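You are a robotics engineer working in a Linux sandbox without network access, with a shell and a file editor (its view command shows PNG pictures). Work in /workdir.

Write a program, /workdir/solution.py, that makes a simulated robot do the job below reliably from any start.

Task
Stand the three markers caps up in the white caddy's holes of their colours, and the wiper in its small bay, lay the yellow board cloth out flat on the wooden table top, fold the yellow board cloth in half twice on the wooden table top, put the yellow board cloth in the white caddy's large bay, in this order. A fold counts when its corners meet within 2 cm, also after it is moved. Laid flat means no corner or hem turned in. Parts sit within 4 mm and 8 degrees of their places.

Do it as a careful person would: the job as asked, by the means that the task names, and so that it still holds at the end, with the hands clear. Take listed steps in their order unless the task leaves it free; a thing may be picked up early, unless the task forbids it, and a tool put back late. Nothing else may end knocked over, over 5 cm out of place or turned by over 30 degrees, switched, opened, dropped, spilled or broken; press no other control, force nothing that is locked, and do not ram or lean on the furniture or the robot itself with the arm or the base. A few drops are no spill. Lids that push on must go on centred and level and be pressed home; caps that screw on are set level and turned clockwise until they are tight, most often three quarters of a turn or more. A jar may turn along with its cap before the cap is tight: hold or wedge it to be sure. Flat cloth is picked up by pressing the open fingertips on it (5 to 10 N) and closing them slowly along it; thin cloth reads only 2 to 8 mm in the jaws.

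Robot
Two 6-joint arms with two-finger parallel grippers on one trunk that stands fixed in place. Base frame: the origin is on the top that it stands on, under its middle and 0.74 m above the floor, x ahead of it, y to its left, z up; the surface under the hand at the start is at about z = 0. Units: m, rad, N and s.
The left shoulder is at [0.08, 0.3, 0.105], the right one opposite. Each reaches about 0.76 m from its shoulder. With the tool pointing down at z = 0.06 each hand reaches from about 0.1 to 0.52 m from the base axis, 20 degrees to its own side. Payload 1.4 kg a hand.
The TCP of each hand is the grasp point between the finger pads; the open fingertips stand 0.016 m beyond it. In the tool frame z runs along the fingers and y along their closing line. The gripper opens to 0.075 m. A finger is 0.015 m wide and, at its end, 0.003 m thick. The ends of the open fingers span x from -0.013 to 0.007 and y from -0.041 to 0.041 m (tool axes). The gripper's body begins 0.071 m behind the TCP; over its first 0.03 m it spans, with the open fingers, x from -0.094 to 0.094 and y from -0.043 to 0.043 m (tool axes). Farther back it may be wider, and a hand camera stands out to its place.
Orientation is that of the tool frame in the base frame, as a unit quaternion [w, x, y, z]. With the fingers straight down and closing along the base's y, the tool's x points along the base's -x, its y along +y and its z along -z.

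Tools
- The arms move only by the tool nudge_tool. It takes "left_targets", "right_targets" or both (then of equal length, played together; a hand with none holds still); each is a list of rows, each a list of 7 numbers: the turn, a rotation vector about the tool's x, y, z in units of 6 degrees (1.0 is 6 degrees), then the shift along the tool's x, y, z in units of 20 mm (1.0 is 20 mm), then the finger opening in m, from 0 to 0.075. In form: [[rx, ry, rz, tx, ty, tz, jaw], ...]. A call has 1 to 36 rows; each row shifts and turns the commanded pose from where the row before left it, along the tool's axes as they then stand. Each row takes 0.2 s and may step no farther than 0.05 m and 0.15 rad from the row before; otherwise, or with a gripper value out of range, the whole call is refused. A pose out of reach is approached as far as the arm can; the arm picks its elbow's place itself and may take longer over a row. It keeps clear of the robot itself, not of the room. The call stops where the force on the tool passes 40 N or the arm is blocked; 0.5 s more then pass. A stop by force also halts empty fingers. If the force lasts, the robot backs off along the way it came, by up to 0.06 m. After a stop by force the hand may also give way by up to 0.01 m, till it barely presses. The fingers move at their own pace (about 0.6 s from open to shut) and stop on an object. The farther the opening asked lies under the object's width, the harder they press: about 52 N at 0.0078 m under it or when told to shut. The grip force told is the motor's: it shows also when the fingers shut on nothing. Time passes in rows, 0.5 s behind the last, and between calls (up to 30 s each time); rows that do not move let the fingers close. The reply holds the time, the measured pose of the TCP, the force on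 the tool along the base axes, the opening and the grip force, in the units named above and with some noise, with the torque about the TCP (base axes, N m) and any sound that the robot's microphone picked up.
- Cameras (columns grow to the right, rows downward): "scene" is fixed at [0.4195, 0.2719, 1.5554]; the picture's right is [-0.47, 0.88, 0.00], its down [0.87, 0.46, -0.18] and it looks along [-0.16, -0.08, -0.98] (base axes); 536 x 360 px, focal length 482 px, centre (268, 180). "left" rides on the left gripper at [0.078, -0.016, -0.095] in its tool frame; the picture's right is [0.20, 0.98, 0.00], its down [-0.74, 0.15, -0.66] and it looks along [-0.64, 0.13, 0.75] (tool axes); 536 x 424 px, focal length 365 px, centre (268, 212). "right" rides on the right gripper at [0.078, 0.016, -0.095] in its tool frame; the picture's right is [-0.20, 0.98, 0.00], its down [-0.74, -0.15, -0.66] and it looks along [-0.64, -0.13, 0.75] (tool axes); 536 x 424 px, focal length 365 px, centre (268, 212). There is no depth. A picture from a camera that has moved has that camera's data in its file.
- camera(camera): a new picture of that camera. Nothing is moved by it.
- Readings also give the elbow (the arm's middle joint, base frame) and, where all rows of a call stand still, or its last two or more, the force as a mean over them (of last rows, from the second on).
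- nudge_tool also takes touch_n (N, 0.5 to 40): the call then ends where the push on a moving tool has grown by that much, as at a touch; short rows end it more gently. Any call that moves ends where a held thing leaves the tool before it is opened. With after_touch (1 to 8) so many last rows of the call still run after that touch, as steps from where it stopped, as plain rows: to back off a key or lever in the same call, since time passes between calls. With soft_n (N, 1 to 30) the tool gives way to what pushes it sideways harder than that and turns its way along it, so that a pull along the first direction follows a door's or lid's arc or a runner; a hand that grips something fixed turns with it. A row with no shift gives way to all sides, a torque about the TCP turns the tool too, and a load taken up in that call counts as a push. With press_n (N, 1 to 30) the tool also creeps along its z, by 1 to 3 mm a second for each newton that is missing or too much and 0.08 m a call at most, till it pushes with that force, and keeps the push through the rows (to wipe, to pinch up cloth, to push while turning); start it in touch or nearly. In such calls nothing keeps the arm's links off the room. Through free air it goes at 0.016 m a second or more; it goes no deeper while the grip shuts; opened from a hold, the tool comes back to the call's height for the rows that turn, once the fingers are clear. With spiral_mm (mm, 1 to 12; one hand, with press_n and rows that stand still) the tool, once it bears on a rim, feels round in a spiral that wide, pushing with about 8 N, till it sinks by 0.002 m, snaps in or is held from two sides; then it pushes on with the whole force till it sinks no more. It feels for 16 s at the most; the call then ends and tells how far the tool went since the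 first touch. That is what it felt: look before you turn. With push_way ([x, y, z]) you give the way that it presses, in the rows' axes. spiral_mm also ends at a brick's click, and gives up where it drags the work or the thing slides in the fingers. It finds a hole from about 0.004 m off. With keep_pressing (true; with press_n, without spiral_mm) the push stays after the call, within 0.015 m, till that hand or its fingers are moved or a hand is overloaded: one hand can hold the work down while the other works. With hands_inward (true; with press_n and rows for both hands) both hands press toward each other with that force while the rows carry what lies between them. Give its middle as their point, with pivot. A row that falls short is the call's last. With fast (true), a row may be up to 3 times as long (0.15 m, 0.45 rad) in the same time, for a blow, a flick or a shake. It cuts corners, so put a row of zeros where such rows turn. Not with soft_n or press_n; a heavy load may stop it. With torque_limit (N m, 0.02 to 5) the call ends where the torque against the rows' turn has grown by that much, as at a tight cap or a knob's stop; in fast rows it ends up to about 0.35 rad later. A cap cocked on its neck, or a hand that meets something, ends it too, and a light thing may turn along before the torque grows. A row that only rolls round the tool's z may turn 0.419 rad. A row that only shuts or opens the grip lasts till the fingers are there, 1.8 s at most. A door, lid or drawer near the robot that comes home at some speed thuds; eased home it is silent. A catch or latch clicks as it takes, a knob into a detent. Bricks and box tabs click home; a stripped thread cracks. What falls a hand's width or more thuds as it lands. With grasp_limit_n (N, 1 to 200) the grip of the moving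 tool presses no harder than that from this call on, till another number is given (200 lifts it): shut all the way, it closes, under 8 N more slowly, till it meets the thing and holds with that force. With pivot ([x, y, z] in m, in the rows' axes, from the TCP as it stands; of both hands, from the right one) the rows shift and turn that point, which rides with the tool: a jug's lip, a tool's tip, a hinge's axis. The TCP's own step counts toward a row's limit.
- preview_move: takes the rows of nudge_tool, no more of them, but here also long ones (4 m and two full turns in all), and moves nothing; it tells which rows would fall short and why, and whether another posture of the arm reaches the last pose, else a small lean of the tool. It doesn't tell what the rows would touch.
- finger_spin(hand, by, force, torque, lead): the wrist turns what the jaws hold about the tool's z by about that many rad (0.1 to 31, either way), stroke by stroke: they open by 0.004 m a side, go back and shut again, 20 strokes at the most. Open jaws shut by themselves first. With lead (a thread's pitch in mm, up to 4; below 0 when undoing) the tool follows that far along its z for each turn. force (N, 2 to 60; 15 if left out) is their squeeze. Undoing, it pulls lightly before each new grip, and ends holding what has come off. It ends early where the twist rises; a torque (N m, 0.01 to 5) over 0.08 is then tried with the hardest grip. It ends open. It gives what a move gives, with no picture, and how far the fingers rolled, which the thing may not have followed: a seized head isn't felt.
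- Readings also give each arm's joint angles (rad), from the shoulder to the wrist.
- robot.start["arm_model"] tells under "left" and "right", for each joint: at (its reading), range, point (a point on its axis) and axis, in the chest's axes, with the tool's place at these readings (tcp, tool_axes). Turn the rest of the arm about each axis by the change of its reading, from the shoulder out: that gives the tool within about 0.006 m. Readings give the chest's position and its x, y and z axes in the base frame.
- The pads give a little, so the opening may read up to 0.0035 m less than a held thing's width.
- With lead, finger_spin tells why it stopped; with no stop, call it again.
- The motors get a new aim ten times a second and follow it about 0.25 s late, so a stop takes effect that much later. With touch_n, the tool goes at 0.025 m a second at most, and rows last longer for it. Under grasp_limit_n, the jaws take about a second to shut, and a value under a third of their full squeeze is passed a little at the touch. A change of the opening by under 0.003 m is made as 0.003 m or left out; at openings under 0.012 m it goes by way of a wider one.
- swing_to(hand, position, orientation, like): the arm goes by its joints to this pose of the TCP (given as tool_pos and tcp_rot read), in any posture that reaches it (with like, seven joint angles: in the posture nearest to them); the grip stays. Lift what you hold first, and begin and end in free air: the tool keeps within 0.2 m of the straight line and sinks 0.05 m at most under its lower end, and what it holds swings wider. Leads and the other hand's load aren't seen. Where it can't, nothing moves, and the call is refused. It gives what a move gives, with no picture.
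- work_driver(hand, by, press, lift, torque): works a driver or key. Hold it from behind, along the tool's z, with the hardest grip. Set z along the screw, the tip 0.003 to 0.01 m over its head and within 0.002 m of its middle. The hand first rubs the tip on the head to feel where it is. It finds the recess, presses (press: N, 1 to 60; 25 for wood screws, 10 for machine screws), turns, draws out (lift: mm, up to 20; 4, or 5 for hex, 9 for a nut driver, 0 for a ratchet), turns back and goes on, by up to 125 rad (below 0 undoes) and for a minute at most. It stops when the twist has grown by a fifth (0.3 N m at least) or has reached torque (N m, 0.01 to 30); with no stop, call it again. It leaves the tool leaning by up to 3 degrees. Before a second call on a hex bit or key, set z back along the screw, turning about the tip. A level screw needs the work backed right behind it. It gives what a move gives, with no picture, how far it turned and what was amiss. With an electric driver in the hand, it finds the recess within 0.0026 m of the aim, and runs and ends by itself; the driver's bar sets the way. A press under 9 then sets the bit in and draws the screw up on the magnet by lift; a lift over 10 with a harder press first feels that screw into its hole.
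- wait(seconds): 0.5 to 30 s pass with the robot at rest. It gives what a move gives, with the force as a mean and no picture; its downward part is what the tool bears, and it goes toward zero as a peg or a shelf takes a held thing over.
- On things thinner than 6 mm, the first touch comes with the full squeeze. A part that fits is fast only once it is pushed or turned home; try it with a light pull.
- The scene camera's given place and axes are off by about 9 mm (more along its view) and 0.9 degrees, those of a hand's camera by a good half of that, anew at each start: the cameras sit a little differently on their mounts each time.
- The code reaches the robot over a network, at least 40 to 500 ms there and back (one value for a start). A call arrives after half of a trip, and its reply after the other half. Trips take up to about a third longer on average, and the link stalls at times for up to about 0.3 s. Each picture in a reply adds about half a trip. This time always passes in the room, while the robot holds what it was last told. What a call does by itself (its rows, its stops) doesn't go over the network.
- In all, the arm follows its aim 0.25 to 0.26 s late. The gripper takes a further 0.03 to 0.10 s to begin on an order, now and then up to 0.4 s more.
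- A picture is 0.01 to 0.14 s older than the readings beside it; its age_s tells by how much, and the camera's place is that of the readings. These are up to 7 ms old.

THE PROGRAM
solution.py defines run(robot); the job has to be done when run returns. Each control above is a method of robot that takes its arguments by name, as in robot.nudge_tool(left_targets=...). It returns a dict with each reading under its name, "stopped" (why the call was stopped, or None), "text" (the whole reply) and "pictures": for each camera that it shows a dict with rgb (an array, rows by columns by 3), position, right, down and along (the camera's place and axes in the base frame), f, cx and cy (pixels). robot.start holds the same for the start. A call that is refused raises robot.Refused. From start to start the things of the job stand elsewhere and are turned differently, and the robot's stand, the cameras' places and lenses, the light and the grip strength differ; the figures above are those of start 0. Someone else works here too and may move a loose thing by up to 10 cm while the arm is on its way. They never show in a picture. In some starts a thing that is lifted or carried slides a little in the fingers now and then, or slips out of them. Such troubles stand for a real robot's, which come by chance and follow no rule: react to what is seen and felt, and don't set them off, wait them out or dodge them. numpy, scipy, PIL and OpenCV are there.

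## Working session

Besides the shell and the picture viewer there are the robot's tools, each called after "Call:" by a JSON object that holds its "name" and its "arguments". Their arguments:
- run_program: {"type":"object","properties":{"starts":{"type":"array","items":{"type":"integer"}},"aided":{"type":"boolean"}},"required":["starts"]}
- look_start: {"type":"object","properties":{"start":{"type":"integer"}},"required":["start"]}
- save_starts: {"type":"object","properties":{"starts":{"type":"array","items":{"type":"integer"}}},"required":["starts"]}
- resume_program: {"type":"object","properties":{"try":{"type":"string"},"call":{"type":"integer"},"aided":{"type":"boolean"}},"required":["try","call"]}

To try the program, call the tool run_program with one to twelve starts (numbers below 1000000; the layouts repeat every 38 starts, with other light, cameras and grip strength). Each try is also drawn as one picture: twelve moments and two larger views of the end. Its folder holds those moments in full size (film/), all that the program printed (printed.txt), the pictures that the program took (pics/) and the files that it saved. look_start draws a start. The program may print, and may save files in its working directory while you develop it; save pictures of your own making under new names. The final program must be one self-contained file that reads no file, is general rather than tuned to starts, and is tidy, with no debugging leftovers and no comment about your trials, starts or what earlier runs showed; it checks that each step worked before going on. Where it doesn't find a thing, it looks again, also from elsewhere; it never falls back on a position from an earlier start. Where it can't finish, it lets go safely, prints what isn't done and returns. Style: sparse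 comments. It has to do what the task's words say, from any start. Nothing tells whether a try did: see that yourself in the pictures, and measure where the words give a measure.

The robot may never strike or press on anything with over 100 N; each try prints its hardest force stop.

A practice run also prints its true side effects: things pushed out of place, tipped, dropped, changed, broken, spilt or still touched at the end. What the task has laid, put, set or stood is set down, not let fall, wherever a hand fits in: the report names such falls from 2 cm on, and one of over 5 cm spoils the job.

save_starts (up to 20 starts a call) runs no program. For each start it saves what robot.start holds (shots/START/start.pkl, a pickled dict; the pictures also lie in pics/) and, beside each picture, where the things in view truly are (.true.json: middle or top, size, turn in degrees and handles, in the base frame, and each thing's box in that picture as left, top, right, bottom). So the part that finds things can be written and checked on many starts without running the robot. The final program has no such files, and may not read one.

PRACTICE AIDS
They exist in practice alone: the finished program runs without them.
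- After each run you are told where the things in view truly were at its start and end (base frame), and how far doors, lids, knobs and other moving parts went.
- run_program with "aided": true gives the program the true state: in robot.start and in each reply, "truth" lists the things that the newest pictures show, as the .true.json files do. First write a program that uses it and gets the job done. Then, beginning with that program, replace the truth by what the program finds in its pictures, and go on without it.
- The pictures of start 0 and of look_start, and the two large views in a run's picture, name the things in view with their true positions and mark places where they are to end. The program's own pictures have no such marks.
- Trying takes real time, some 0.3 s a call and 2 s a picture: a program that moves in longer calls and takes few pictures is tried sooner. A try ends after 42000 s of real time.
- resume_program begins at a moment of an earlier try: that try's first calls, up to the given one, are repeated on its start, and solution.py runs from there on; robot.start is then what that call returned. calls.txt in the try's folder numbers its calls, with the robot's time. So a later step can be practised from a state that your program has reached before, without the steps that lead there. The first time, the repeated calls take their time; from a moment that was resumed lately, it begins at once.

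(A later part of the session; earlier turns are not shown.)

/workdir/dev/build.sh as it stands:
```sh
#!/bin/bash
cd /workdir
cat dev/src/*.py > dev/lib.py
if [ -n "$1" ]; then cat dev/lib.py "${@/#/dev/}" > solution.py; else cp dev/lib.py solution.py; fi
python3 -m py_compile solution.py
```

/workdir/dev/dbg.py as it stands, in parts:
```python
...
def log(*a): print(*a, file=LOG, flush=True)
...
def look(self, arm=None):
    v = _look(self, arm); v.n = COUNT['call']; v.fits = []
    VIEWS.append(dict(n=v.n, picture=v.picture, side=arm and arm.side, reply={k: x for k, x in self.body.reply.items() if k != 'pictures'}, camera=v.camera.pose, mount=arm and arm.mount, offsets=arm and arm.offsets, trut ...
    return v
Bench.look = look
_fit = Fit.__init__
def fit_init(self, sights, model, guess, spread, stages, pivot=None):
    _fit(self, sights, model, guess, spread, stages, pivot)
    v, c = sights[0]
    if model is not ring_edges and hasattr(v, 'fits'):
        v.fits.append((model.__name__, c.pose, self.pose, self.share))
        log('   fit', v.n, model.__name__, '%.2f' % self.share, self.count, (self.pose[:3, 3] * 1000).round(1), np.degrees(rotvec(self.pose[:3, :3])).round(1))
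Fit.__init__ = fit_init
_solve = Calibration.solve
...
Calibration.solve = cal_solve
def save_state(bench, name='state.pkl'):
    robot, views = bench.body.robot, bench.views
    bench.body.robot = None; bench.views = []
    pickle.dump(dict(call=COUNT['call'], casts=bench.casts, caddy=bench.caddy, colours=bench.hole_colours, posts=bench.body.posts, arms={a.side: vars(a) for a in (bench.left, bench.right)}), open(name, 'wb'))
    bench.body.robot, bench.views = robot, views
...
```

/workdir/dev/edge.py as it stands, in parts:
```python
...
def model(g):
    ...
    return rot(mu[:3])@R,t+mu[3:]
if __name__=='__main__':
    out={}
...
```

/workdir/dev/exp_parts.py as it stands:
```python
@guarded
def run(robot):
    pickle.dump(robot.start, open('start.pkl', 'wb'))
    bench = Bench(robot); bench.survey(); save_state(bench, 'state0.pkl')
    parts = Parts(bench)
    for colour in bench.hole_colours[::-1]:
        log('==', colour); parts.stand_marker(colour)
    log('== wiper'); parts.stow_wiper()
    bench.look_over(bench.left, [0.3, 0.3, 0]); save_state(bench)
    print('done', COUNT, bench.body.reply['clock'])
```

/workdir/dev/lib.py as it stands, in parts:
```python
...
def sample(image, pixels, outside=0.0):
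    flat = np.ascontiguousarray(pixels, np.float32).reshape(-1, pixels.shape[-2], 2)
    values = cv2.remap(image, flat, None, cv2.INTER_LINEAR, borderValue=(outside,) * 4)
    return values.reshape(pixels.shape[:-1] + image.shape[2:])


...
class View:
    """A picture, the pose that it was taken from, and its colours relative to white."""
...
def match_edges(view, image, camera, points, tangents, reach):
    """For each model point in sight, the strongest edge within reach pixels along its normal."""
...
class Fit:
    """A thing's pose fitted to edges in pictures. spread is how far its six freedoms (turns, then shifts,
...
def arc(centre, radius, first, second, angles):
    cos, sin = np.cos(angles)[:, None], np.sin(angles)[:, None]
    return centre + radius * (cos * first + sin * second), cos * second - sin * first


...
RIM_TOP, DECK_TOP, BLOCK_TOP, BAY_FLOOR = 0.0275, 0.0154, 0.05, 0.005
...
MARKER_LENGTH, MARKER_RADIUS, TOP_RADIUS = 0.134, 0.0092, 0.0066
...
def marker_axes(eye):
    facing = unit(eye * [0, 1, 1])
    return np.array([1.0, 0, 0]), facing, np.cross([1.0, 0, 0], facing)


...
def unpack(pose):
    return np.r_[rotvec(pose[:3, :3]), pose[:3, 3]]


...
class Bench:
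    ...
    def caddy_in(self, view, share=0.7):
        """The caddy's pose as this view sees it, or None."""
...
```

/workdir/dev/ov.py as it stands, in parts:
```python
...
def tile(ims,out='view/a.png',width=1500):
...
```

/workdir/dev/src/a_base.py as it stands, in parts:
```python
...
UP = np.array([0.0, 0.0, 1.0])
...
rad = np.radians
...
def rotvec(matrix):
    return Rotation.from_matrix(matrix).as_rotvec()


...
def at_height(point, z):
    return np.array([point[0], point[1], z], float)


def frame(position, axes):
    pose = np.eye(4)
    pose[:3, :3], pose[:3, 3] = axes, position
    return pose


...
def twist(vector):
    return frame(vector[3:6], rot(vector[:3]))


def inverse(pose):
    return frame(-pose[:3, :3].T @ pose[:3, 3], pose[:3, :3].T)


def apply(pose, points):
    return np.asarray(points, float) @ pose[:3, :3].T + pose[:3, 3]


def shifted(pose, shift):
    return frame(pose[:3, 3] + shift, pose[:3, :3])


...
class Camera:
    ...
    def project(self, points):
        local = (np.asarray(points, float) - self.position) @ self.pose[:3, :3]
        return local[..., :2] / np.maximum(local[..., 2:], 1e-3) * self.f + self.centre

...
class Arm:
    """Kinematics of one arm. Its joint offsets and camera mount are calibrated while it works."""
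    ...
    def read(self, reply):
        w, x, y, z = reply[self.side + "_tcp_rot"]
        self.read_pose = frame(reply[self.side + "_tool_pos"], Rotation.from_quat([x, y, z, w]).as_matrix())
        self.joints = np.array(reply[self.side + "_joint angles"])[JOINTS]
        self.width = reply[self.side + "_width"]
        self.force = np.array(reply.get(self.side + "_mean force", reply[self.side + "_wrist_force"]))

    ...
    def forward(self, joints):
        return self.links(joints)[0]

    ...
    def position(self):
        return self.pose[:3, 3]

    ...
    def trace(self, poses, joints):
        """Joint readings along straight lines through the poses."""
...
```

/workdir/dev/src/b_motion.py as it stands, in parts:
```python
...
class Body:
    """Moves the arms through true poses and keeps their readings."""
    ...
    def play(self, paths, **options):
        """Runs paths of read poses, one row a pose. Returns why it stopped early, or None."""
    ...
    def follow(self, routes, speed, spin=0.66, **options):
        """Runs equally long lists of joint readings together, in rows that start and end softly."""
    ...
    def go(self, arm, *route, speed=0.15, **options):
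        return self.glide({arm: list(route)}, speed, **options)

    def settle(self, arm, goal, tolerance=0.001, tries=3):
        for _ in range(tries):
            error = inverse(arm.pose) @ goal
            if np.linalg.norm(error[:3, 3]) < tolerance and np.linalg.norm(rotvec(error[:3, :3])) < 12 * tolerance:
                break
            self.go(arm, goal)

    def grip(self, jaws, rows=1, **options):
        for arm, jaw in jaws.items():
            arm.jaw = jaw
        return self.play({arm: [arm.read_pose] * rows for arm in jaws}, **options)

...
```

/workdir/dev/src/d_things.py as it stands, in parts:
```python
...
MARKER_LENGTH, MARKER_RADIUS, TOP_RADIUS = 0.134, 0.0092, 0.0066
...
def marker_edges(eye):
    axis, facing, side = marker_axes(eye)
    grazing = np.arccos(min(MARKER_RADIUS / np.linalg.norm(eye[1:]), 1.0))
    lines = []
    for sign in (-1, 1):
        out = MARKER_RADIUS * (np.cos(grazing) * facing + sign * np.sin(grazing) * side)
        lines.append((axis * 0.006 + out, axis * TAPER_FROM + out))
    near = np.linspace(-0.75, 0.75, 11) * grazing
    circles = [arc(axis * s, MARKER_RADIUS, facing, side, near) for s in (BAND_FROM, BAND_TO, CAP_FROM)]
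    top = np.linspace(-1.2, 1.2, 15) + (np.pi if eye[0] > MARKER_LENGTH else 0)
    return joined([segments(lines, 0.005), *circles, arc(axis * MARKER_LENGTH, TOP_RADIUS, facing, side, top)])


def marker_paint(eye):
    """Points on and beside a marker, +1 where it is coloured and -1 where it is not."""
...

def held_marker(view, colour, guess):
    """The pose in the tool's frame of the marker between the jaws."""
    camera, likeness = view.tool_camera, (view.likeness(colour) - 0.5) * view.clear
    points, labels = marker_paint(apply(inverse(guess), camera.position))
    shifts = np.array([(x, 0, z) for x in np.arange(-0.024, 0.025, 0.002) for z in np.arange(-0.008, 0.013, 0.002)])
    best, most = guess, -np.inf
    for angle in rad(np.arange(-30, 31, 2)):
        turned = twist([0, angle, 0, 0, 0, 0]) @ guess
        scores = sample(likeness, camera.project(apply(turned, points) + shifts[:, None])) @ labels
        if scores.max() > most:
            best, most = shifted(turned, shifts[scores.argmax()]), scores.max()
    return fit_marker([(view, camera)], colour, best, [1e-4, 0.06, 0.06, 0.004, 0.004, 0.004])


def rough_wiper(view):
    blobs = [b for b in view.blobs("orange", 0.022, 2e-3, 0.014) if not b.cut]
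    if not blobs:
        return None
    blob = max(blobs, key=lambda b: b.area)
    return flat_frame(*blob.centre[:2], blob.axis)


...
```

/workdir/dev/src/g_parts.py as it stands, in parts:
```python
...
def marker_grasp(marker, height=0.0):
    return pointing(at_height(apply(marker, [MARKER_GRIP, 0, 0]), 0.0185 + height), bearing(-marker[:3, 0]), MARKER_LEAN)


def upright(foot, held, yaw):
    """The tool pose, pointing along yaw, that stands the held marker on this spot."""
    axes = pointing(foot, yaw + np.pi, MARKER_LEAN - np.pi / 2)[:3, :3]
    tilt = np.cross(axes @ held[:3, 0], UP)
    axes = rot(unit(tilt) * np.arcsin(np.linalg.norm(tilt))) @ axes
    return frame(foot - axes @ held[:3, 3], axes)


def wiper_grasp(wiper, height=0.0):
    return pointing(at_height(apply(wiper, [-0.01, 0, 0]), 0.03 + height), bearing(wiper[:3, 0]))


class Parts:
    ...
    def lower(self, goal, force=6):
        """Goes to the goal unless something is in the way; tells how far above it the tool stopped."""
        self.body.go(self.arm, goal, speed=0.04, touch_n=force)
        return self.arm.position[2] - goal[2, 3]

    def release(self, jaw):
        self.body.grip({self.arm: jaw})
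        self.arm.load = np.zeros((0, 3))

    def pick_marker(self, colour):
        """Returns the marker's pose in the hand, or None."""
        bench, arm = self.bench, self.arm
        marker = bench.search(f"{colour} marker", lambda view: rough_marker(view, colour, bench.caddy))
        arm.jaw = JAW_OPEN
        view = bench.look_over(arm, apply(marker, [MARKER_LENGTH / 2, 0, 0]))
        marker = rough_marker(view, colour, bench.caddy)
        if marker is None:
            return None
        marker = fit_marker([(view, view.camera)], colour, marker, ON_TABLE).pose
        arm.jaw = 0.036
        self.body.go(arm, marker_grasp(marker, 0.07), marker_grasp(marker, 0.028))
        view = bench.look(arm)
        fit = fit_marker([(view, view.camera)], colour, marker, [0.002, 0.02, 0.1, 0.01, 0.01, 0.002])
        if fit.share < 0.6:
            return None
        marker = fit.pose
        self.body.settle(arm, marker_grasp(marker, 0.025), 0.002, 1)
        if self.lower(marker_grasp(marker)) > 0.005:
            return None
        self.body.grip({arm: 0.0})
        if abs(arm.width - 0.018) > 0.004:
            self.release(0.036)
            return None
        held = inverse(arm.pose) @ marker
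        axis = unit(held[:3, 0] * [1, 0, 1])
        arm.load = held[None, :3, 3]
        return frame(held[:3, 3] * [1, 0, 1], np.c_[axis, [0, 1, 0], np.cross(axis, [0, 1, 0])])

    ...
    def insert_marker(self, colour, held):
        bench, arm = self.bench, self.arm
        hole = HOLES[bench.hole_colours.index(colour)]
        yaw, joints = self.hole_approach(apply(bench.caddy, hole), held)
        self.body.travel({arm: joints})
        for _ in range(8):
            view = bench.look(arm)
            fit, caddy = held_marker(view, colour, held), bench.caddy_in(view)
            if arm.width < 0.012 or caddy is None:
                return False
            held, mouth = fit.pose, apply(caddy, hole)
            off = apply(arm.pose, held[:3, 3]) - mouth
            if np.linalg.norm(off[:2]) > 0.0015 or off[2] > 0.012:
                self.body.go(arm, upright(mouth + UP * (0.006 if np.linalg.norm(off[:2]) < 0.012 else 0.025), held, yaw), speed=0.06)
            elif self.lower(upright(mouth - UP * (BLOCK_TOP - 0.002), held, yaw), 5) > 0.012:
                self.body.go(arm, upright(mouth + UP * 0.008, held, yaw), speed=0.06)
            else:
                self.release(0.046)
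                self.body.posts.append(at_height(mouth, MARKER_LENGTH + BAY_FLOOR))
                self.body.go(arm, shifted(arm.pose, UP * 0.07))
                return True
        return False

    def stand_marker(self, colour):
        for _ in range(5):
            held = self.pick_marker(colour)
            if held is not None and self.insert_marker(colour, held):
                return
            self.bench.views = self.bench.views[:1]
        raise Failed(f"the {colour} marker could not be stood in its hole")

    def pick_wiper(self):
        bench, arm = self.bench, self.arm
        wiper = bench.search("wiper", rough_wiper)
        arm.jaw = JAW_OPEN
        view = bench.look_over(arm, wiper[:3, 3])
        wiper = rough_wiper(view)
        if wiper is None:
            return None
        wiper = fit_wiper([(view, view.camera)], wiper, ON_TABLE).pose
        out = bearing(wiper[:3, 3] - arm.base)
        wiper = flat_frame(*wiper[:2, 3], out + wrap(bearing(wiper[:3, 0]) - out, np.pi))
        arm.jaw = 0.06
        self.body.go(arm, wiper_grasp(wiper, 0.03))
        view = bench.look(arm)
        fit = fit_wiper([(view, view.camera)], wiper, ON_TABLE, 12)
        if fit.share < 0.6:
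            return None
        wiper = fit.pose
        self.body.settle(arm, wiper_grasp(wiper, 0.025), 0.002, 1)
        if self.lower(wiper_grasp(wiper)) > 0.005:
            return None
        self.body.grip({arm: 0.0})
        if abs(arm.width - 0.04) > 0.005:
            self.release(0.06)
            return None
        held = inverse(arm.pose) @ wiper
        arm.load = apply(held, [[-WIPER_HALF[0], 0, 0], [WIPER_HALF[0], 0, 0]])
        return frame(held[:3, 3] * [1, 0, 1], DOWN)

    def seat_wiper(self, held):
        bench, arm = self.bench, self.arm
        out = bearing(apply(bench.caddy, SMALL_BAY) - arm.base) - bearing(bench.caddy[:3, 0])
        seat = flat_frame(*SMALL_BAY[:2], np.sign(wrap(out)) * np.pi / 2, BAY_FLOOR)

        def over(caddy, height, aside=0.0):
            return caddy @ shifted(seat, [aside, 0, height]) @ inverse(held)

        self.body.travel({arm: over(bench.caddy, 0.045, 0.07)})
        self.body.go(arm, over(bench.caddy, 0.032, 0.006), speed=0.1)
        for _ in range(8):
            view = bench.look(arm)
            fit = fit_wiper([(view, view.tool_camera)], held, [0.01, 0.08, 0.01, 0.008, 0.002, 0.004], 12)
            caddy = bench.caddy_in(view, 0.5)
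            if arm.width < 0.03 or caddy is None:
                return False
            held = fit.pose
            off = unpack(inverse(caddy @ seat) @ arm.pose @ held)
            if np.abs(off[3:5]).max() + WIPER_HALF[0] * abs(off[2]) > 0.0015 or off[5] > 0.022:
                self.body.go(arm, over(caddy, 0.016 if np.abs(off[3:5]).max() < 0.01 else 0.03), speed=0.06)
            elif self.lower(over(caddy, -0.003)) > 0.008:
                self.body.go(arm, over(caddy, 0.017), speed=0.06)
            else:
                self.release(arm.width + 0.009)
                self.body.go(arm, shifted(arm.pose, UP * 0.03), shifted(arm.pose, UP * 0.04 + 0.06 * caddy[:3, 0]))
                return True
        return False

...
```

Call:
{"name": "run_program", "arguments": {"starts": [3], "aided": true}}

```text
start 3: the program ran to its end; ended at 109 s after 65 calls; force stops 0; side effects: board blue marker is still touched; picture: runs/008_start3/film.png
truly, at the start (base frame, m): red board marker middle [0.311, 0.286, 0.01], turned 88.0 degrees; green board marker middle [0.401, 0.379, 0.01], turned 79.0 degrees; blue board marker middle [0.386, 0.459, 0.01], turned 90.0 degrees; orange board wiper middle [0.406, 0.526, 0.015], turned -180.0 degrees; yellow board cloth middle [0.189, 0.436, 0.018], its own corners [[0.189, 0.353, 0.001], [0.083, 0.466, 0.002], [0.147, 0.486, 0.019], [0.291, 0.414, 0.001]], 29% lying open; wooden table top top [0.151, 0.035, 0.0], turned 90.0 degrees; white caddy's large bay top [0.36, 0.665, 0.005], turned 90.0 degrees; white caddy middle [0.303, 0.665, 0.025], turned 90.0 degrees; blue t-shirt middle [0.267, -0.162, 0.025], its own corners (two of the hem, then the upper outer ends) [[0.353, -0.161, 0.002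], [0.269, -0.129, 0.014], [0.29, -0.261, 0.001], [0.283, -0.088, 0.001]], the middle of its top edge [0.201, -0.249, 0.003], 19% lying open; folded blue t-shirt middle [0.315, -0.532, 0.031], turned 91.0 degrees; folded blue t-shirt middle [0.307, -0.537, 0.01], turned 89.0 degrees
truly, at the end (base frame, m): red board marker middle [0.311, 0.286, 0.01], turned 88.0 degrees; green board marker middle [0.401, 0.379, 0.01], turned 79.0 degrees; blue board marker middle [0.174, 0.159, 0.102], turned 104.0 degrees; orange board wiper middle [0.406, 0.526, 0.015], turned -180.0 degrees; yellow board cloth middle [0.189, 0.436, 0.018], its own corners [[0.189, 0.353, 0.001], [0.083, 0.466, 0.002], [0.147, 0.486, 0.019], [0.291, 0.414, 0.001]], 29% lying open; wooden table top top [0.151, 0.035, 0.0], turned 90.0 degrees; white caddy's large bay top [0.36, 0.665, 0.005], turned 90.0 degrees; blue t-shirt middle [0.267, -0.162, 0.025], its own corners (two of the hem, then the upper outer ends) [[0.353, -0.161, 0.002], [0.269, -0.129, 0.014], [0.29, -0.261, 0.001], [0.283, -0.088, 0.001]], the middle of its top edge [0.201, -0.249, 0.003], 19% lying open; folded blue t-shirt middle [0.315, -0.532, 0.031], turned 91.0 degrees; folded blue t-shirt middle [0.307, -0.537, 0.01], turned 89.0 degrees
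Traceback (most recent call last):
  File "solution.py", line 1101, in run
    try: f(robot)
         ~^^^^^^^
  File "solution.py", line 1111, in run
    log('==', colour); parts.stand_marker(colour)
                       ~~~~~~~~~~~~~~~~~~^^^^^^^^
  File "solution.py", line 989, in stand_marker
    held = self.pick_marker(colour)
  File "solution.py", line 924, in pick_marker
    marker = bench.search(f"{colour} marker", lambda view: rough_marker(view, colour, bench.caddy))
  File "solution.py", line 837, in search
    raise Failed(f"the {name} was not found")
<run_path>.Failed: the blue marker was not found
```

```bash
cd /workdir && cat runs/008_start3/log.txt | cut -c1-220 | head -120
```

```text
1 t3.5 l14 [274.4 152.7 123.5] w75.0 f[ 2.2 -2.   1.7]   
2 camera left
3 camera scene
   cal [] [0. 0. 0. 0. 0. 0.] [-0.1 -0.2  0.6 -0.5  0.2 -0.1] [302.7 675.4   0. ] 2
4 t8.4 l13 [234.  520.2 207.6] w75.0 f[ 1.3 -2.2 -0.2]   
5 camera left
   fit 5 caddy_edges 0.89 383 [298.9 662.2 -10. ] [-1.3  2.6 -0.4]
   fit 5 caddy_edges 0.90 385 [298.9 662.2 -10. ] [-1.3  2.6 -0.4]
   fit 5 caddy_edges 0.89 383 [298.9 662.2 -10. ] [-1.3  2.6 -0.4]
   fit 5 caddy_edges 0.78 334 [299.1 662.   -9.5] [-1.2  2.3 -0.6]
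   fit 5 caddy_edges 0.90 385 [298.9 662.2 -10. ] [-1.3  2.6 -0.4]
   cal [0.1] [-0.   -0.44 -0.14 -1.15  0.66  1.05] [ 0.   0.1  0.6 -0.6  0.2 -0.1] [306.9 668.    0.3] 2
6 t10.8 l3 [218.1 492.5 188.8] w75.0 f[-1.7  1.6 -1.1]   
7 camera left
   fit 7 caddy_edges 0.89 385 [307.3 666.2  -0.9] [-0.1  0.2  0. ]
   fit 7 caddy_edges 0.89 388 [307.3 666.2  -1. ] [-0.1  0.2  0. ]
   fit 7 caddy_edges 0.89 388 [307.3 666.2  -0.9] [-0.1  0.2  0. ]
   fit 7 caddy_edges 0.89 387 [307.3 666.2  -0.9] [-0.1  0.1  0. ]
   fit 7 caddy_edges 0.58 241 [306.2 677.1 -11. ] [2.1 1.4 0.3]
   cal [0.3 0.4] [-0.   -0.93  0.08 -0.76  0.58  1.21] [ 0.2  0.2  0.6 -0.6  0.2 -0.1] [305.  666.8   0.2] 2
8 t14.4 l9 [228.1 506.3 154.1] w75.0 f[-2.3 -1.3 -2.9]   
9 camera left
   fit 9 caddy_edges 0.93 408 [304.2 666.6   2.7] [ 0.3 -0.1  0.4]
   fit 9 caddy_edges 0.93 408 [304.2 666.6   2.7] [ 0.3 -0.1  0.4]
   fit 9 caddy_edges 0.92 407 [304.2 666.6   2.7] [ 0.3 -0.1  0.4]
   fit 9 caddy_edges 0.92 406 [304.2 666.7   2.7] [ 0.3 -0.1  0.4]
   fit 9 caddy_edges 0.57 250 [300.2 680.3 -12. ] [2.3 2.3 0.4]
   cal [0.3 0.5 0.3] [-0.   -0.22 -0.3  -1.11  0.61  1.42] [ 0.7 -0.2  0.6 -0.5  0.4 -0.1] [306.6 667.8  -0.1] 2
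10 t17.9 l8 [178.5 659.1 157.6] w75.0 f[1.2 1.1 1. ]   
11 camera left
   fit 11 caddy_edges 0.83 288 [309.6 670.2   5.1] [ 0.9 -0.2  0.3]
   fit 11 caddy_edges 0.83 288 [309.6 670.2   5.1] [ 0.9 -0.2  0.3]
   fit 11 caddy_edges 0.83 288 [309.6 670.2   5.1] [ 0.9 -0.2  0.3]
   fit 11 caddy_edges 0.82 287 [309.6 670.2   5.1] [ 0.9 -0.3  0.3]
   fit 11 caddy_edges 0.51 182 [304.9 672.1  -5.1] [1.7 4.2 0.8]
   cal [0.4 0.7 0.6 0.7] [ 0.    0.59 -0.92 -0.64  0.95  2.1 ] [ 0.3 -0.6  0.3 -0.4  0.3 -0. ] [307.2 669.4   0.5] 2
12 t23.1 l17 [220.4 654.8 127.6] w75.0 f[-1.  -1.8 -1.3]   
13 camera left
   fit 13 caddy_edges 0.93 243 [307.4 673.2   1.9] [ 0.9 -0.1  0.7]
   fit 13 caddy_edges 0.93 243 [307.4 673.2   1.9] [ 0.9 -0.1  0.7]
   fit 13 caddy_edges 0.93 243 [307.4 673.2   1.9] [ 0.9 -0.1  0.7]
   fit 13 caddy_edges 0.93 243 [307.4 673.2   1.9] [ 0.9 -0.1  0.7]
   fit 13 caddy_edges 0.93 243 [307.4 673.2   1.9] [ 0.9 -0.1  0.7]
   cal [0.2 0.9 1.  0.5 0.9] [-0.    0.68 -1.05 -0.44  0.81  1.96] [ 0.6 -0.   0.4 -0.5  0.3 -0.1] [307.2 669.8   0.7] 2
14 t27.1 l10 [105.7 640.2 154.3] w75.0 f[-0.4  1.3  0.9]   
15 camera left
   fit 15 caddy_edges 0.81 186 [305.9 674.2   6.5] [ 0.4 -0.1  0.8]
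   fit 15 caddy_edges 0.81 188 [305.9 674.1   6.5] [ 0.4 -0.1  0.8]
   fit 15 caddy_edges 0.80 185 [305.9 674.2   6.4] [ 0.4 -0.1  0.8]
   fit 15 caddy_edges 0.80 185 [306.  674.2   6.5] [ 0.4 -0.2  0.8]
   fit 15 caddy_edges 0.80 185 [305.9 674.1   6.5] [ 0.4 -0.1  0.8]
   cal [0.4 0.9 0.9 0.5 0.8 1.1] [ 0.    0.26 -0.16 -0.93  1.12  1.57] [ 0.4  0.3  0.1 -0.6  0.3 -0.1] [304.9 669.8   0.2] 2
16 t31.4 l11 [ 98.3 641.4 246.4] w75.0 f[-2.5  2.3  2.3]   
17 camera left
   fit 17 caddy_edges 0.76 191 [305.7 671.1   1.7] [0.8 0.4 0.3]
   fit 17 caddy_edges 0.77 193 [305.7 671.1   1.7] [0.8 0.4 0.3]
   fit 17 caddy_edges 0.68 175 [302.  671.6  -5.4] [1.1 4.1 0.5]
   fit 17 caddy_edges 0.77 193 [305.7 671.1   1.7] [0.8 0.4 0.3]
   fit 17 caddy_edges 0.68 175 [300.3 671.8  -9.2] [1.3 5.8 0.5]
   cal [0.4 0.9 0.9 0.5 0.8 1.1] [ 0.    0.25 -0.16 -0.93  1.13  1.6 ] [ 0.4  0.2  0.1 -0.6  0.3 -0.1] [304.9 669.8   0.3] 2
   fit 5 caddy_edges 0.89 383 [304.2 669.9  -0.3] [0.3 0.3 0.8]
   fit 7 caddy_edges 0.89 385 [305.2 668.5  -0.4] [0.4 0.5 0.5]
   fit 9 caddy_edges 0.93 408 [302.4 669.6  -0.8] [0.4 0.6 0.9]
   fit 11 caddy_edges 0.83 288 [306.  669.8   0.3] [0.3 0.3 0.8]
   fit 13 caddy_edges 0.93 243 [305.  670.8   0.3] [0.7 0.4 0.6]
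   fit 15 caddy_edges 0.81 186 [304.6 671.9   2.7] [0.5 0.3 0.7]
   fit 17 caddy_edges 0.77 193 [305.7 671.1   1.7] [0.8 0.4 0.3]
   cal [0.4 0.9 0.9 0.5 0.8 1. ] [ 0.    0.25 -0.15 -0.93  1.13  1.6 ] [ 0.4  0.2  0.1 -0.6  0.3 -0.1] [304.8 669.8   0.2] 2
== blue
18 t38.6 l24 [346.9 450.9 123.9] w75.0 f[-2.  -0.8 -0.7]   
19 camera left
   fit 19 marker_edges 0.96 90 [457.  457.9   8.2] [  0.   -0.  177.4]
20 t41.9 l8 [363.  462.9  48.8] w36.0 f[2.8 0.1 0.2]   
21 camera left
   fit 21 marker_edges 0.98 92 [456.4 459.7   8.1] [  1.8  -0.  178. ]
22 t43.7 l1 [358.7 461.9  39.7] w36.0 f[3.8 1.5 0.3]   
23 t45.6 l4 [359.5 464.8  21.7] w36.0 f[-1.5 -0.9 -0.2] {'touch_n': 6}  
24 t47.0 l1 [359.9 464.1  21.1] w18.1 f[1.11 0.84 1.45]   
25 t54.5 l30 [158.8 724.4 169.7] w18.1 f[ 3.4 -4.4 -0.5]   
26 camera left
   fit 26 marker_edges 0.72 36 [-77.6   1.1  57.7] [-0.2 28.7 -0.6]
   fit 26 caddy_edges 0.90 228 [304.6 670.2   1.9] [0.6 0.2 0.8]
27 t56.8 l3 [158.5 725.9 154.4] w18.1 f[ 0.7 -0.7 -1.1]   
28 camera left
   fit 28 marker_edges 0.90 44 [-84.8   0.2  46.2] [-0.  21.8 -0.1]
   fit 28 caddy_edges 0.83 231 [306.4 669.4   1.7] [0.5 0.3 0.5]
29 t59.0 l3 [162.9 725.3 169.7] w18.1 f[ 0.4 -1.  -0.4]   
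30 camera left
   fit 30 marker_edges 0.58 30 [-74.6   2.4  61.6] [-0.3 31.1 -1.3]
   fit 30 caddy_edges 0.91 229 [306.5 669.4   1.9] [0.6 0.2 0.5]
31 t61.4 l3 [160.8 725.1 175.5] w18.1 f[ 2.5 -4.7 -1.9]   
32 camera left
   fit 32 marker_edges 0.85 41 [-84.9   0.1  46.3] [-0.  21.8 -0.1]
   fit 32 caddy_edges 0.88 243 [306.3 669.1   1.8] [0.6 0.3 0.5]
33 t63.7 l3 [163.2 724.9 175.2] w18.1 f[-0.6  0.2  1.3]   
34 camera left
   fit 34 marker_edges 0.65 33 [-77.    1.1  59. ] [-0.1 29.2 -0.6]
   fit 34 caddy_edges 0.81 200 [305.1 670.1   1.7] [0.5 0.2 0.7]
35 t65.6 l1 [161.8 723.5 173.1] w18.1 f[ 2.  -2.5 -1.5]   
36 camera left
   fit 36 marker_edges 0.82 40 [-84.8   0.2  46.2] [-0.  21.8 -0.2]
   fit 36 caddy_edges 0.89 237 [305.4 669.4   1.6] [0.5 0.3 0.6]
37 t67.4 l1 [163.2 725.4 177.2] w18.1 f[-1.1  0.6 -0.1]   
38 camera left
   fit 38 marker_edges 0.60 31 [-73.2   3.8  62.9] [-0.5 32.  -2. ]
   fit 38 caddy_edges 0.83 211 [304.6 670.5   1.7] [0.5 0.3 0.7]
39 t69.8 l3 [159.  725.3 171.8] w18.1 f[-1.8  3.   0.3]   
40 camera left
   fit 40 marker_edges 0.88 44 [-84.8   0.5  46.3] [ 0.  21.8 -0.3]
   fit 40 caddy_edges 0.82 229 [305.1 669.8   1.7] [0.5 0.3 0.7]
41 t72.2 l3 [161.7 725.8 175.3] w18.1 f[ 0.8 -2.7 -0.6]   
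42 t80.0 l34 [253.8  69.4 125.9] w18.1 f[ 0.9 -1.3  0.5]   
43 camera left
44 camera scene
45 t83.6 l7 [352.8 224.6 125.6] w18.1 f[ 0.2 -0.5  1.2]   
46 camera left
47 camera scene
48 t87.5 l8 [343.8 399.9 123. ] w18.1 f[0.9 1.4 2.1]   
49 camera left
50 camera scene
```

```bash
cd /workdir && cat > dev/show.py <<'E'
# usage: show.py run scale n1 n2 ...   (call numbers of pictures; overlays the last fit of each model)
import sys,pickle; sys.path.insert(0,'dev'); import lib; from lib import *; from ov import tile
def load(run): return {v['n']:v for v in pickle.load(open(f'runs/{run}/views.pkl','rb'))}
def mkview(run,v,arms={}):
    if v['side'] is None: return View(v['picture'],None,v['cast'])
    A=Arm(v['side'],pickle.load(open(f'runs/{run}/start.pkl','rb'))); A.read(v['reply']); A.offsets=v['offsets']; A.mount=v['mount']
    return View(v['picture'],A,v['cast'])
def draw(v,scale,fits=None):
    rgb=v['picture']['rgb']; g=min(2.0,200/np.percentile(rgb,98))
    im=cv2.resize(np.clip(rgb*g,0,255).astype(np.uint8),None,fx=scale,fy=scale,interpolation=cv2.INTER_CUBIC if scale>1 else cv2.INTER_AREA)
    for name,cp,pose,share in {f[0]:f for f in (v['fits'] if fits is None else fits)}.values():
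        cam=Camera(cp,v['picture'])
        for p in cam.project(apply(pose,getattr(lib,name)(apply(inverse(pose),cam.position))[0])):
            cv2.circle(im,tuple(np.round((p+0.5)*scale-0.5).astype(int).tolist()),1,(255,0,255),-1)
    cv2.putText(im,str(v['n']),(4,16),0,0.5,(255,255,255),1); return im
if __name__=='__main__':
    V=load(sys.argv[1]); tile([draw(V[int(n)],float(sys.argv[2])) for n in sys.argv[3:]],width=1620)
E
python3 dev/show.py 008_start3 1 19 21 26 28 30 17
```

```text
(no output)
```

View /workdir/view/a.png

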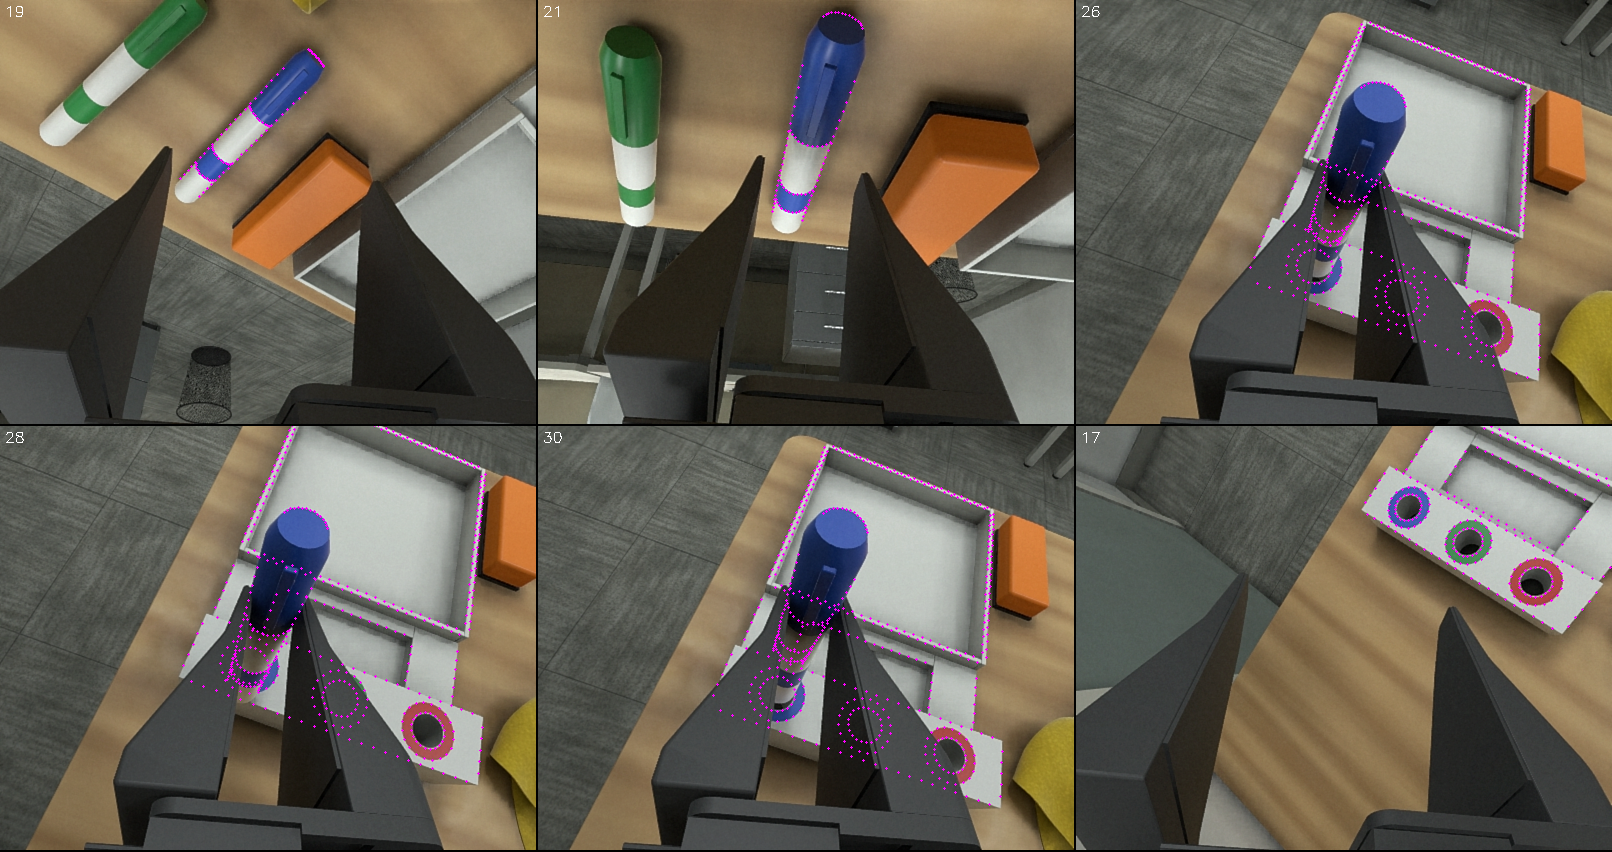

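```bash
cd /workdir && cat > /tmp/t.py <<'E'
import sys; sys.path.insert(0,'dev'); from show import *
V=load('008_start3'); ims=[]
for n in (26,28):
    v=V[n]; w=mkview('008_start3',v)
    a=draw(v,3,[]); b=draw(v,3,[f for f in V[28]['fits'] if f[0]=='marker_edges'])
    m=cv2.resize(w.clear,None,fx=3,fy=3)[...,None]; b=np.uint8(b*(0.6+0.4*m))
    ims+=[a[210:930,600:1020],b[210:930,600:1020]]
tile(ims,width=1800)
E
python3 /tmp/t.py
```

```text
(no output)
```

View /workdir/view/a.png

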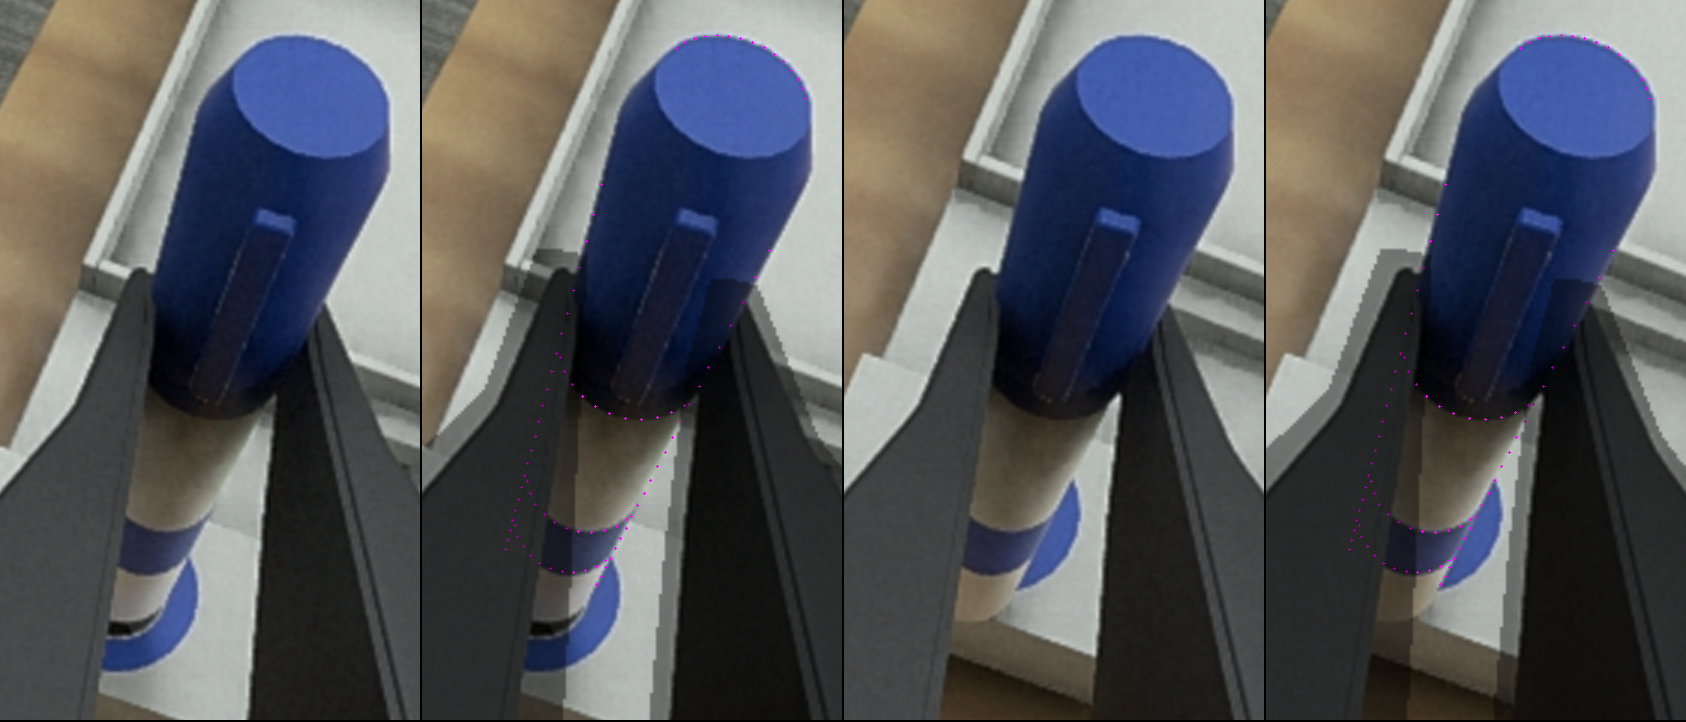

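```bash
cd /workdir && cat > /tmp/t.py <<'E'
import sys; sys.path.insert(0,'dev'); from show import *
np.set_printoptions(linewidth=200,suppress=True,precision=1)
V=load('008_start3')
for n,m in ((19,19),(21,21),(26,28),(28,28),(30,28),(36,28)):
    w=mkview('008_start3',V[n]); _,cp,pose,_=[f for f in V[m]['fits'] if f[0]=='marker_edges'][-1]; cam=Camera(cp,w.picture)
    eye=apply(inverse(pose),cam.position); axis,facing,side=marker_axes(eye)
    w.clear[:]=1
    for r in (0.0092,0.008,0.007):
        p,t=arc(axis*0,r,facing,side,np.linspace(-1.2,1.2,9))
        g,px,nm,_=match_edges(w,w.log,cam,apply(pose,p),t@pose[:3,:3].T,4)
        print(n,r,np.where(g,((px-cam.project(apply(pose,p)))*nm).sum(1),np.nan))
E
python3 /tmp/t.py
```

```text
19 0.0092 [ 2.3  2.9 -3.8 -3.6 -3.4 -3.6 -3.6 -3.6 -3.5]
19 0.008 [ 3.8 -2.8 -2.7 -2.5 -2.4 -2.4 -2.4 -2.3 -2. ]
19 0.007 [-1.5 -1.6 -1.8 -1.6 -1.5 -1.5 -1.5 -1.2 -0.9]
21 0.0092 [-1.6 -2.4 -2.7 -3.3 -3.3 -3.3 -2.6 -2.3 -1.2]
21 0.008 [ 0.3 -0.5 -0.9 -1.4 -1.4 -1.4 -0.7 -0.3  0.7]
21 0.007 [1.9 1.1 0.6 0.2 0.1 0.1 0.8 1.3 2.2]
26 0.0092 [ nan  nan  nan  nan -1.  -0.8 -1.1 -1.  -1. ]
26 0.008 [ nan  nan -1.  -4.2  1.1  1.3  1.   1.   1.1]
26 0.007 [-3.6 -2.5  nan -2.5  2.8  2.9  2.7  2.8  2.8]
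28 0.0092 [ nan  nan  nan  nan -1.5 -1.6 -1.3 -1.  -0.6]
28 0.008 [ nan  nan -0.9 -4.1  0.5  0.5  0.8  1.1  1.4]
28 0.007 [ nan  nan  1.  -2.3  2.2  2.1  2.5  2.8  0.3]
30 0.0092 [ nan  nan  nan -0.6 -0.9 -0.9 -1.  -0.7 -0.5]
30 0.008 [ nan  nan  nan -4.2  1.1  1.2  1.1  1.3  1.5]
30 0.007 [-3.6 -2.6  nan -2.4  2.8  2.9  2.8  3.   3.2]
36 0.0092 [ nan  nan -2.9  nan -1.8 -0.5 -1.4 -1.1  0.6]
36 0.008 [ nan  nan -0.9 -4.   0.3  1.5  0.7  1.   2.7]
36 0.007 [ nan -2.4  1.  -2.3  1.9  3.1  2.3  2.8 -1.1]
```

```bash
cd /workdir && python3 - <<'E'
p='/workdir/dev/src/d_things.py'; s=open(p).read()
s=s.replace('''    top = np.linspace(-1.2, 1.2, 15)''','''    circles.append(arc(axis * 0.001, MARKER_RADIUS - 0.0007, facing, side, near))
    top = np.linspace(-1.2, 1.2, 15)''').replace("near = np.linspace(-0.75, 0.75, 11) * grazing","near = np.linspace(-0.75, 0.75, 15) * grazing")
old=s[s.index("def held_marker"):s.index("def rough_wiper")]
new='''def held_marker(view, colour, guess):
    """The fit, in the tool's frame, of the marker between the jaws; it may have slid or turned there."""
    camera = view.tool_camera

    def fit(pose):
        return Fit([(view, camera)], marker_edges, pose, [1e-4, 0.04, 0.01, 0.004, 0.002, 0.003],
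                   [(None, r) for r in (6, 4, 2, 2)], pose @ frame([0.1, 0, 0], np.eye(3)))

    fits = [fit(guess)]
    if fits[0].share < 0.8:
        likeness = (view.likeness(colour) - 0.4) * view.clear
        points, labels = marker_paint(apply(inverse(guess), camera.position))
        shifts = np.array([(x, 0, z) for x in np.arange(-0.024, 0.025, 0.002) for z in np.arange(-0.008, 0.009, 0.002)])
        for angle in rad(np.arange(-30, 31, 3)):
            turned = twist([0, angle, 0, 0, 0, 0]) @ guess
            scores = sample(likeness, camera.project(apply(turned, points) + shifts[:, None])) @ labels
            fits.append(fit(shifted(turned, shifts[scores.argmax()])))
    return max(fits, key=lambda fit: fit.share * fit.count)


'''
s=s.replace(old,new); open(p,'w').write(s)
E
dev/build.sh dbg.py exp_parts.py; cat > /tmp/t.py <<'E'
import sys,time; sys.path.insert(0,'dev'); from show import *
np.set_printoptions(linewidth=200,suppress=True,precision=1)
V=load('008_start3'); g=[f for f in V[28]['fits'] if f[0]=='marker_edges'][-1][2]
for n in (26,28,30,34,38):
    w=mkview('008_start3',V[n]); o=[]
    for d in ([0,0,0,0,0,0],[0,.035,0,0.001,0,0.002],[0,-.15,0,0.008,0,-0.002],[0,.3,0,-0.01,0,0.003]):
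        t=time.time(); f=held_marker(w,'blue',twist(d)@g); o.append(f'{f.share:.2f} {f.count} {f.pose[:3,3]*1000} {time.time()-t:.1f}s')
    print(n,*o,sep=' | ')
E
python3 /tmp/t.py
```

```text
26 | 0.85 47 [-84.6   0.   46.2] 0.0s | 0.87 47 [-85.4  -0.3  46.1] 0.3s | 0.87 48 [-85.3  -0.2  46. ] 0.3s | 0.86 48 [-84.3   0.2  46.2] 0.2s
28 | 0.89 50 [-84.7   0.2  46.2] 0.0s | 0.91 51 [-84.5   0.3  46.2] 0.2s | 0.91 50 [-85.1   0.1  46.2] 0.3s | 0.93 51 [-85.2   0.1  46.1] 0.3s
30 | 0.85 47 [-84.7   0.1  46.2] 0.0s | 0.87 48 [-85.    0.   46.1] 0.2s | 0.87 48 [-85.3  -0.1  46.1] 0.3s | 0.85 47 [-85.5  -0.2  46. ] 0.3s
34 | 0.85 47 [-84.8   0.1  46.2] 0.0s | 0.87 48 [-85.6  -0.1  46. ] 0.2s | 0.89 49 [-85.4   0.   46. ] 0.3s | 0.89 49 [-85.6  -0.1  46. ] 0.2s
38 | 0.85 47 [-84.8   0.2  46.1] 0.0s | 0.72 69 [-39.7   1.5  93.5] 0.3s | 0.91 50 [-85.5  -0.1  46. ] 0.2s | 0.87 47 [-85.6  -0.1  46. ] 0.2s
```

```bash
cd /workdir && sed -i 's/    return max(fits, key=lambda fit: fit.share \* fit.count)/    return max(fits, key=lambda fit: fit.share * min(fit.count, 35))/' dev/src/d_things.py; cat > /tmp/t.py <<'E'
import sys,pickle; sys.path.insert(0,'dev'); from lib import *
np.set_printoptions(linewidth=200,suppress=True,precision=1)
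for st in (1,3,4):
    D=pickle.load(open(f'runs/005_start{st}/log.pkl','rb')); prev=None; rows=[]
    for e in D['log']:
        q=np.delete(e['r']['left_joint angles'],2)
        if prev is not None: rows.append(np.r_[e['q']-prev,(q-e['q'])*1000])
        prev=e['q']
    R=np.array(rows)
    for j in range(6):
        print(st,j,'moved+',R[R[:,j]>0.03,6+j],'moved-',R[R[:,j]<-0.03,6+j])
E
python3 /tmp/t.py
```

```text
1 0 moved+ [-1.3 -2.1 -0.3 -4.3 -2.6 -3.2 -1.6] moved- [ 3.6 -5.1  1.5]
1 1 moved+ [-7.3 -9.7 -7.8 -3.6 -3.2 -0.5  0.3 -7.8] moved- [6.4 6.3 5.7 5. ]
1 2 moved+ [-7.6 -3.1 -5.9 -7.8 -9.7  1.3] moved- [ 9.1  7.5 -2.7  3.3  0.5  4.9]
1 3 moved+ [-15.   -5.3  -7.3   6.4  -7.3] moved- [ 0.9  4.2  2.6 14.9 11.9 16.7 -3.4 -2.3]
1 4 moved+ [-1.8] moved- [8.1]
1 5 moved+ [ -7.2   0.2  -4.1 -15.4 -14.   -2.9] moved- [6.6 7.3 0.1 4.5 7.5]
3 0 moved+ [-3.8 -2.3 -4.2 -4.1 -2.  -3.1 -3. ] moved- [ 3.2 -2.9 -0.4]
3 1 moved+ [ -7.2  -5.3  -1.3 -10.9  -3.4  -2.5  -5.   -1.2] moved- [6.8 6.8 5.7 6. ]
3 2 moved+ [ -8.2  -4.5  -6.8 -10.4  -6.2  -4. ] moved- [ 4.   1.  11.7  5.6 11.9  9.8]
3 3 moved+ [-5.3 -0.4 -7.2 -3.7 -5.2] moved- [ 1.   2.1 -9.5 -0.2 12.8  1.6  0.4  2.5]
3 4 moved+ [-6.8] moved- [6.2]
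3 5 moved+ [-2.5 -5.8 -6.9 -8.5 -3.1 -9. ] moved- [ 6.1  6.8  2.2  4.9 -2.1]
4 0 moved+ [ 0.6 -1.9 -3.9 -1.9 -1.6 -1.8 -1.6] moved- [ 3.5 -0.8  1.9]
4 1 moved+ [-3.8 -6.2 -6.  -6.8 -5.8 -7.9 -5.2 -5.3] moved- [5.2 9.  9.3 4.5]
4 2 moved+ [-4.1 -5.5 -2.9  2.3 -3.5 -5.4] moved- [ 4.1  7.9  2.9  6.4  7.6 10.8]
4 3 moved+ [ -5.5  -5.5  -2.7 -10.1  -5.7] moved- [ 6.4  3.9 -4.7 -3.7 -6.7  0.2  1.2  8.3]
4 4 moved+ [-3.8] moved- [4.1]
4 5 moved+ [-3.  -3.4 -6.7 -5.2 -0.  -4.2] moved- [ 3.5  7.2  0.4  9.4 14.4]
```

```bash
cd /workdir && python3 - <<'E'
p='/workdir/dev/src/b_motion.py'; s=open(p).read()
old=s[s.index("    def settle"):s.index("    def grip")]
new='''    def miss(self, arm, goal):
        """How far, seen from above, the load or else the TCP is from where the goal would have it."""
        points = arm.load if len(arm.load) else np.zeros((1, 3))
        return np.linalg.norm((apply(arm.pose, points) - apply(goal, points))[:, :2], axis=1).max()

    def settle(self, arm, goal, tolerance=0.001, tries=4):
        """Friction holds each joint back, but by the same amount whenever it comes from the same side."""
        route = arm.trace([arm.pose, goal, shifted(goal, -0.01 * UP)], arm.joints)
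        joints, side = route[3], np.sign(route[-1] - route[3])
        if np.abs(joints - arm.joints).max() > 0.06:
            self.follow({arm: route[:3] + [joints - 0.02 * side]}, 0.1)
        for _ in range(tries):
            self.play({arm: [arm.forward(joints - back * side) for back in (0.018, 0.018, 0.011, 0.005, 0)]})
            if self.miss(arm, goal) < tolerance and abs(arm.position[2] - goal[2, 3]) < 0.003:
                break

'''
s=s.replace(old,new); open(p,'w').write(s)
p='/workdir/dev/src/g_parts.py'; s=open(p).read()
old=s[s.index("        for _ in range(8):\n            view = bench.look(arm)\n            fit, caddy"):s.index("    def stand_marker")]
new='''        for _ in range(8):
            view = bench.look(arm)
            fit, caddy = held_marker(view, colour, held), bench.caddy_in(view)
            if arm.width < 0.012 or caddy is None:
                return False
            held, mouth = fit.pose, apply(caddy, hole)
            arm.load = held[None, :3, 3]
            goal = upright(mouth + UP * 0.007, held, yaw)
            if self.body.miss(arm, goal) > 0.0017 or abs(arm.position[2] - goal[2, 3]) > 0.005:
                self.body.settle(arm, goal)
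            elif self.lower(shifted(goal, -UP * (BLOCK_TOP + 0.005)), 5) > 0.012:
                self.body.go(arm, shifted(goal, UP * 0.008), speed=0.06)
            else:
                self.release(0.046)
                self.body.posts.append(at_height(mouth, MARKER_LENGTH + BAY_FLOOR))
                self.body.go(arm, shifted(arm.pose, UP * 0.07))
                return True
        return False

'''
s=s.replace(old,new)
old=s[s.index("            off = unpack(inverse(caddy @ seat)"):s.index("            else:\n                self.release(arm.width + 0.009)")]
new='''            goal = over(caddy, 0.017)
            if self.body.miss(arm, goal) > 0.0013 or abs(arm.position[2] - goal[2, 3]) > 0.005:
                self.body.settle(arm, goal)
            elif self.lower(over(caddy, -0.003)) > 0.008:
                self.body.go(arm, shifted(goal, UP * 0.008), speed=0.06)
'''
s=s.replace(old,new)
s=s.replace("self.body.settle(arm, marker_grasp(marker, 0.025), 0.002, 1)","self.body.settle(arm, marker_grasp(marker, 0.02), 0.002, 2)")
s=s.replace("self.body.settle(arm, wiper_grasp(wiper, 0.025), 0.002, 1)","self.body.settle(arm, wiper_grasp(wiper, 0.022), 0.002, 2)")
open(p,'w').write(s)
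p='/workdir/dev/dbg.py'; s=open(p).read()
s=s.replace("def save_state","""_miss = Body.miss
def miss(self, arm, goal):
    m = _miss(self, arm, goal); log('   miss %.1f dz %.1f' % (m * 1000, (arm.position[2] - goal[2, 3]) * 1000)); return m
Body.miss = miss
def save_state""")
s=s.replace("if model is not ring_edges and hasattr(v, 'fits'):","if model is not ring_edges and hasattr(v, 'fits') and not QUIET:")
s=s.replace("_fit = Fit.__init__","""QUIET = []
def quiet(f):
    def g(view, *a, **k):
        QUIET.append(1); r = f(view, *a, **k); QUIET.pop()
        if not QUIET: note(view, r)
        return r
    return g
def note(v, f):
    v.fits.append((f.model.__name__, f.camera.pose, f.pose, f.share))
    log('   fit', v.n, f.model.__name__, '%.2f' % f.share, f.count, (f.pose[:3, 3] * 1000).round(1), np.degrees(rotvec(f.pose[:3, :3])).round(1))
fit_caddy, held_marker = quiet(fit_caddy), quiet(held_marker)
_fit = Fit.__init__""")
old=s[s.index("        v.fits.append((model.__name__"):s.index("Fit.__init__ = fit_init")]
s=s.replace(old,"        note(v, self)\n").replace("    v, c = sights[0]\n","    v, c = sights[0]; self.model, self.camera = model, c\n")
open(p,'w').write(s)
E
dev/build.sh dbg.py exp_parts.py
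```

```text
(no output)
```

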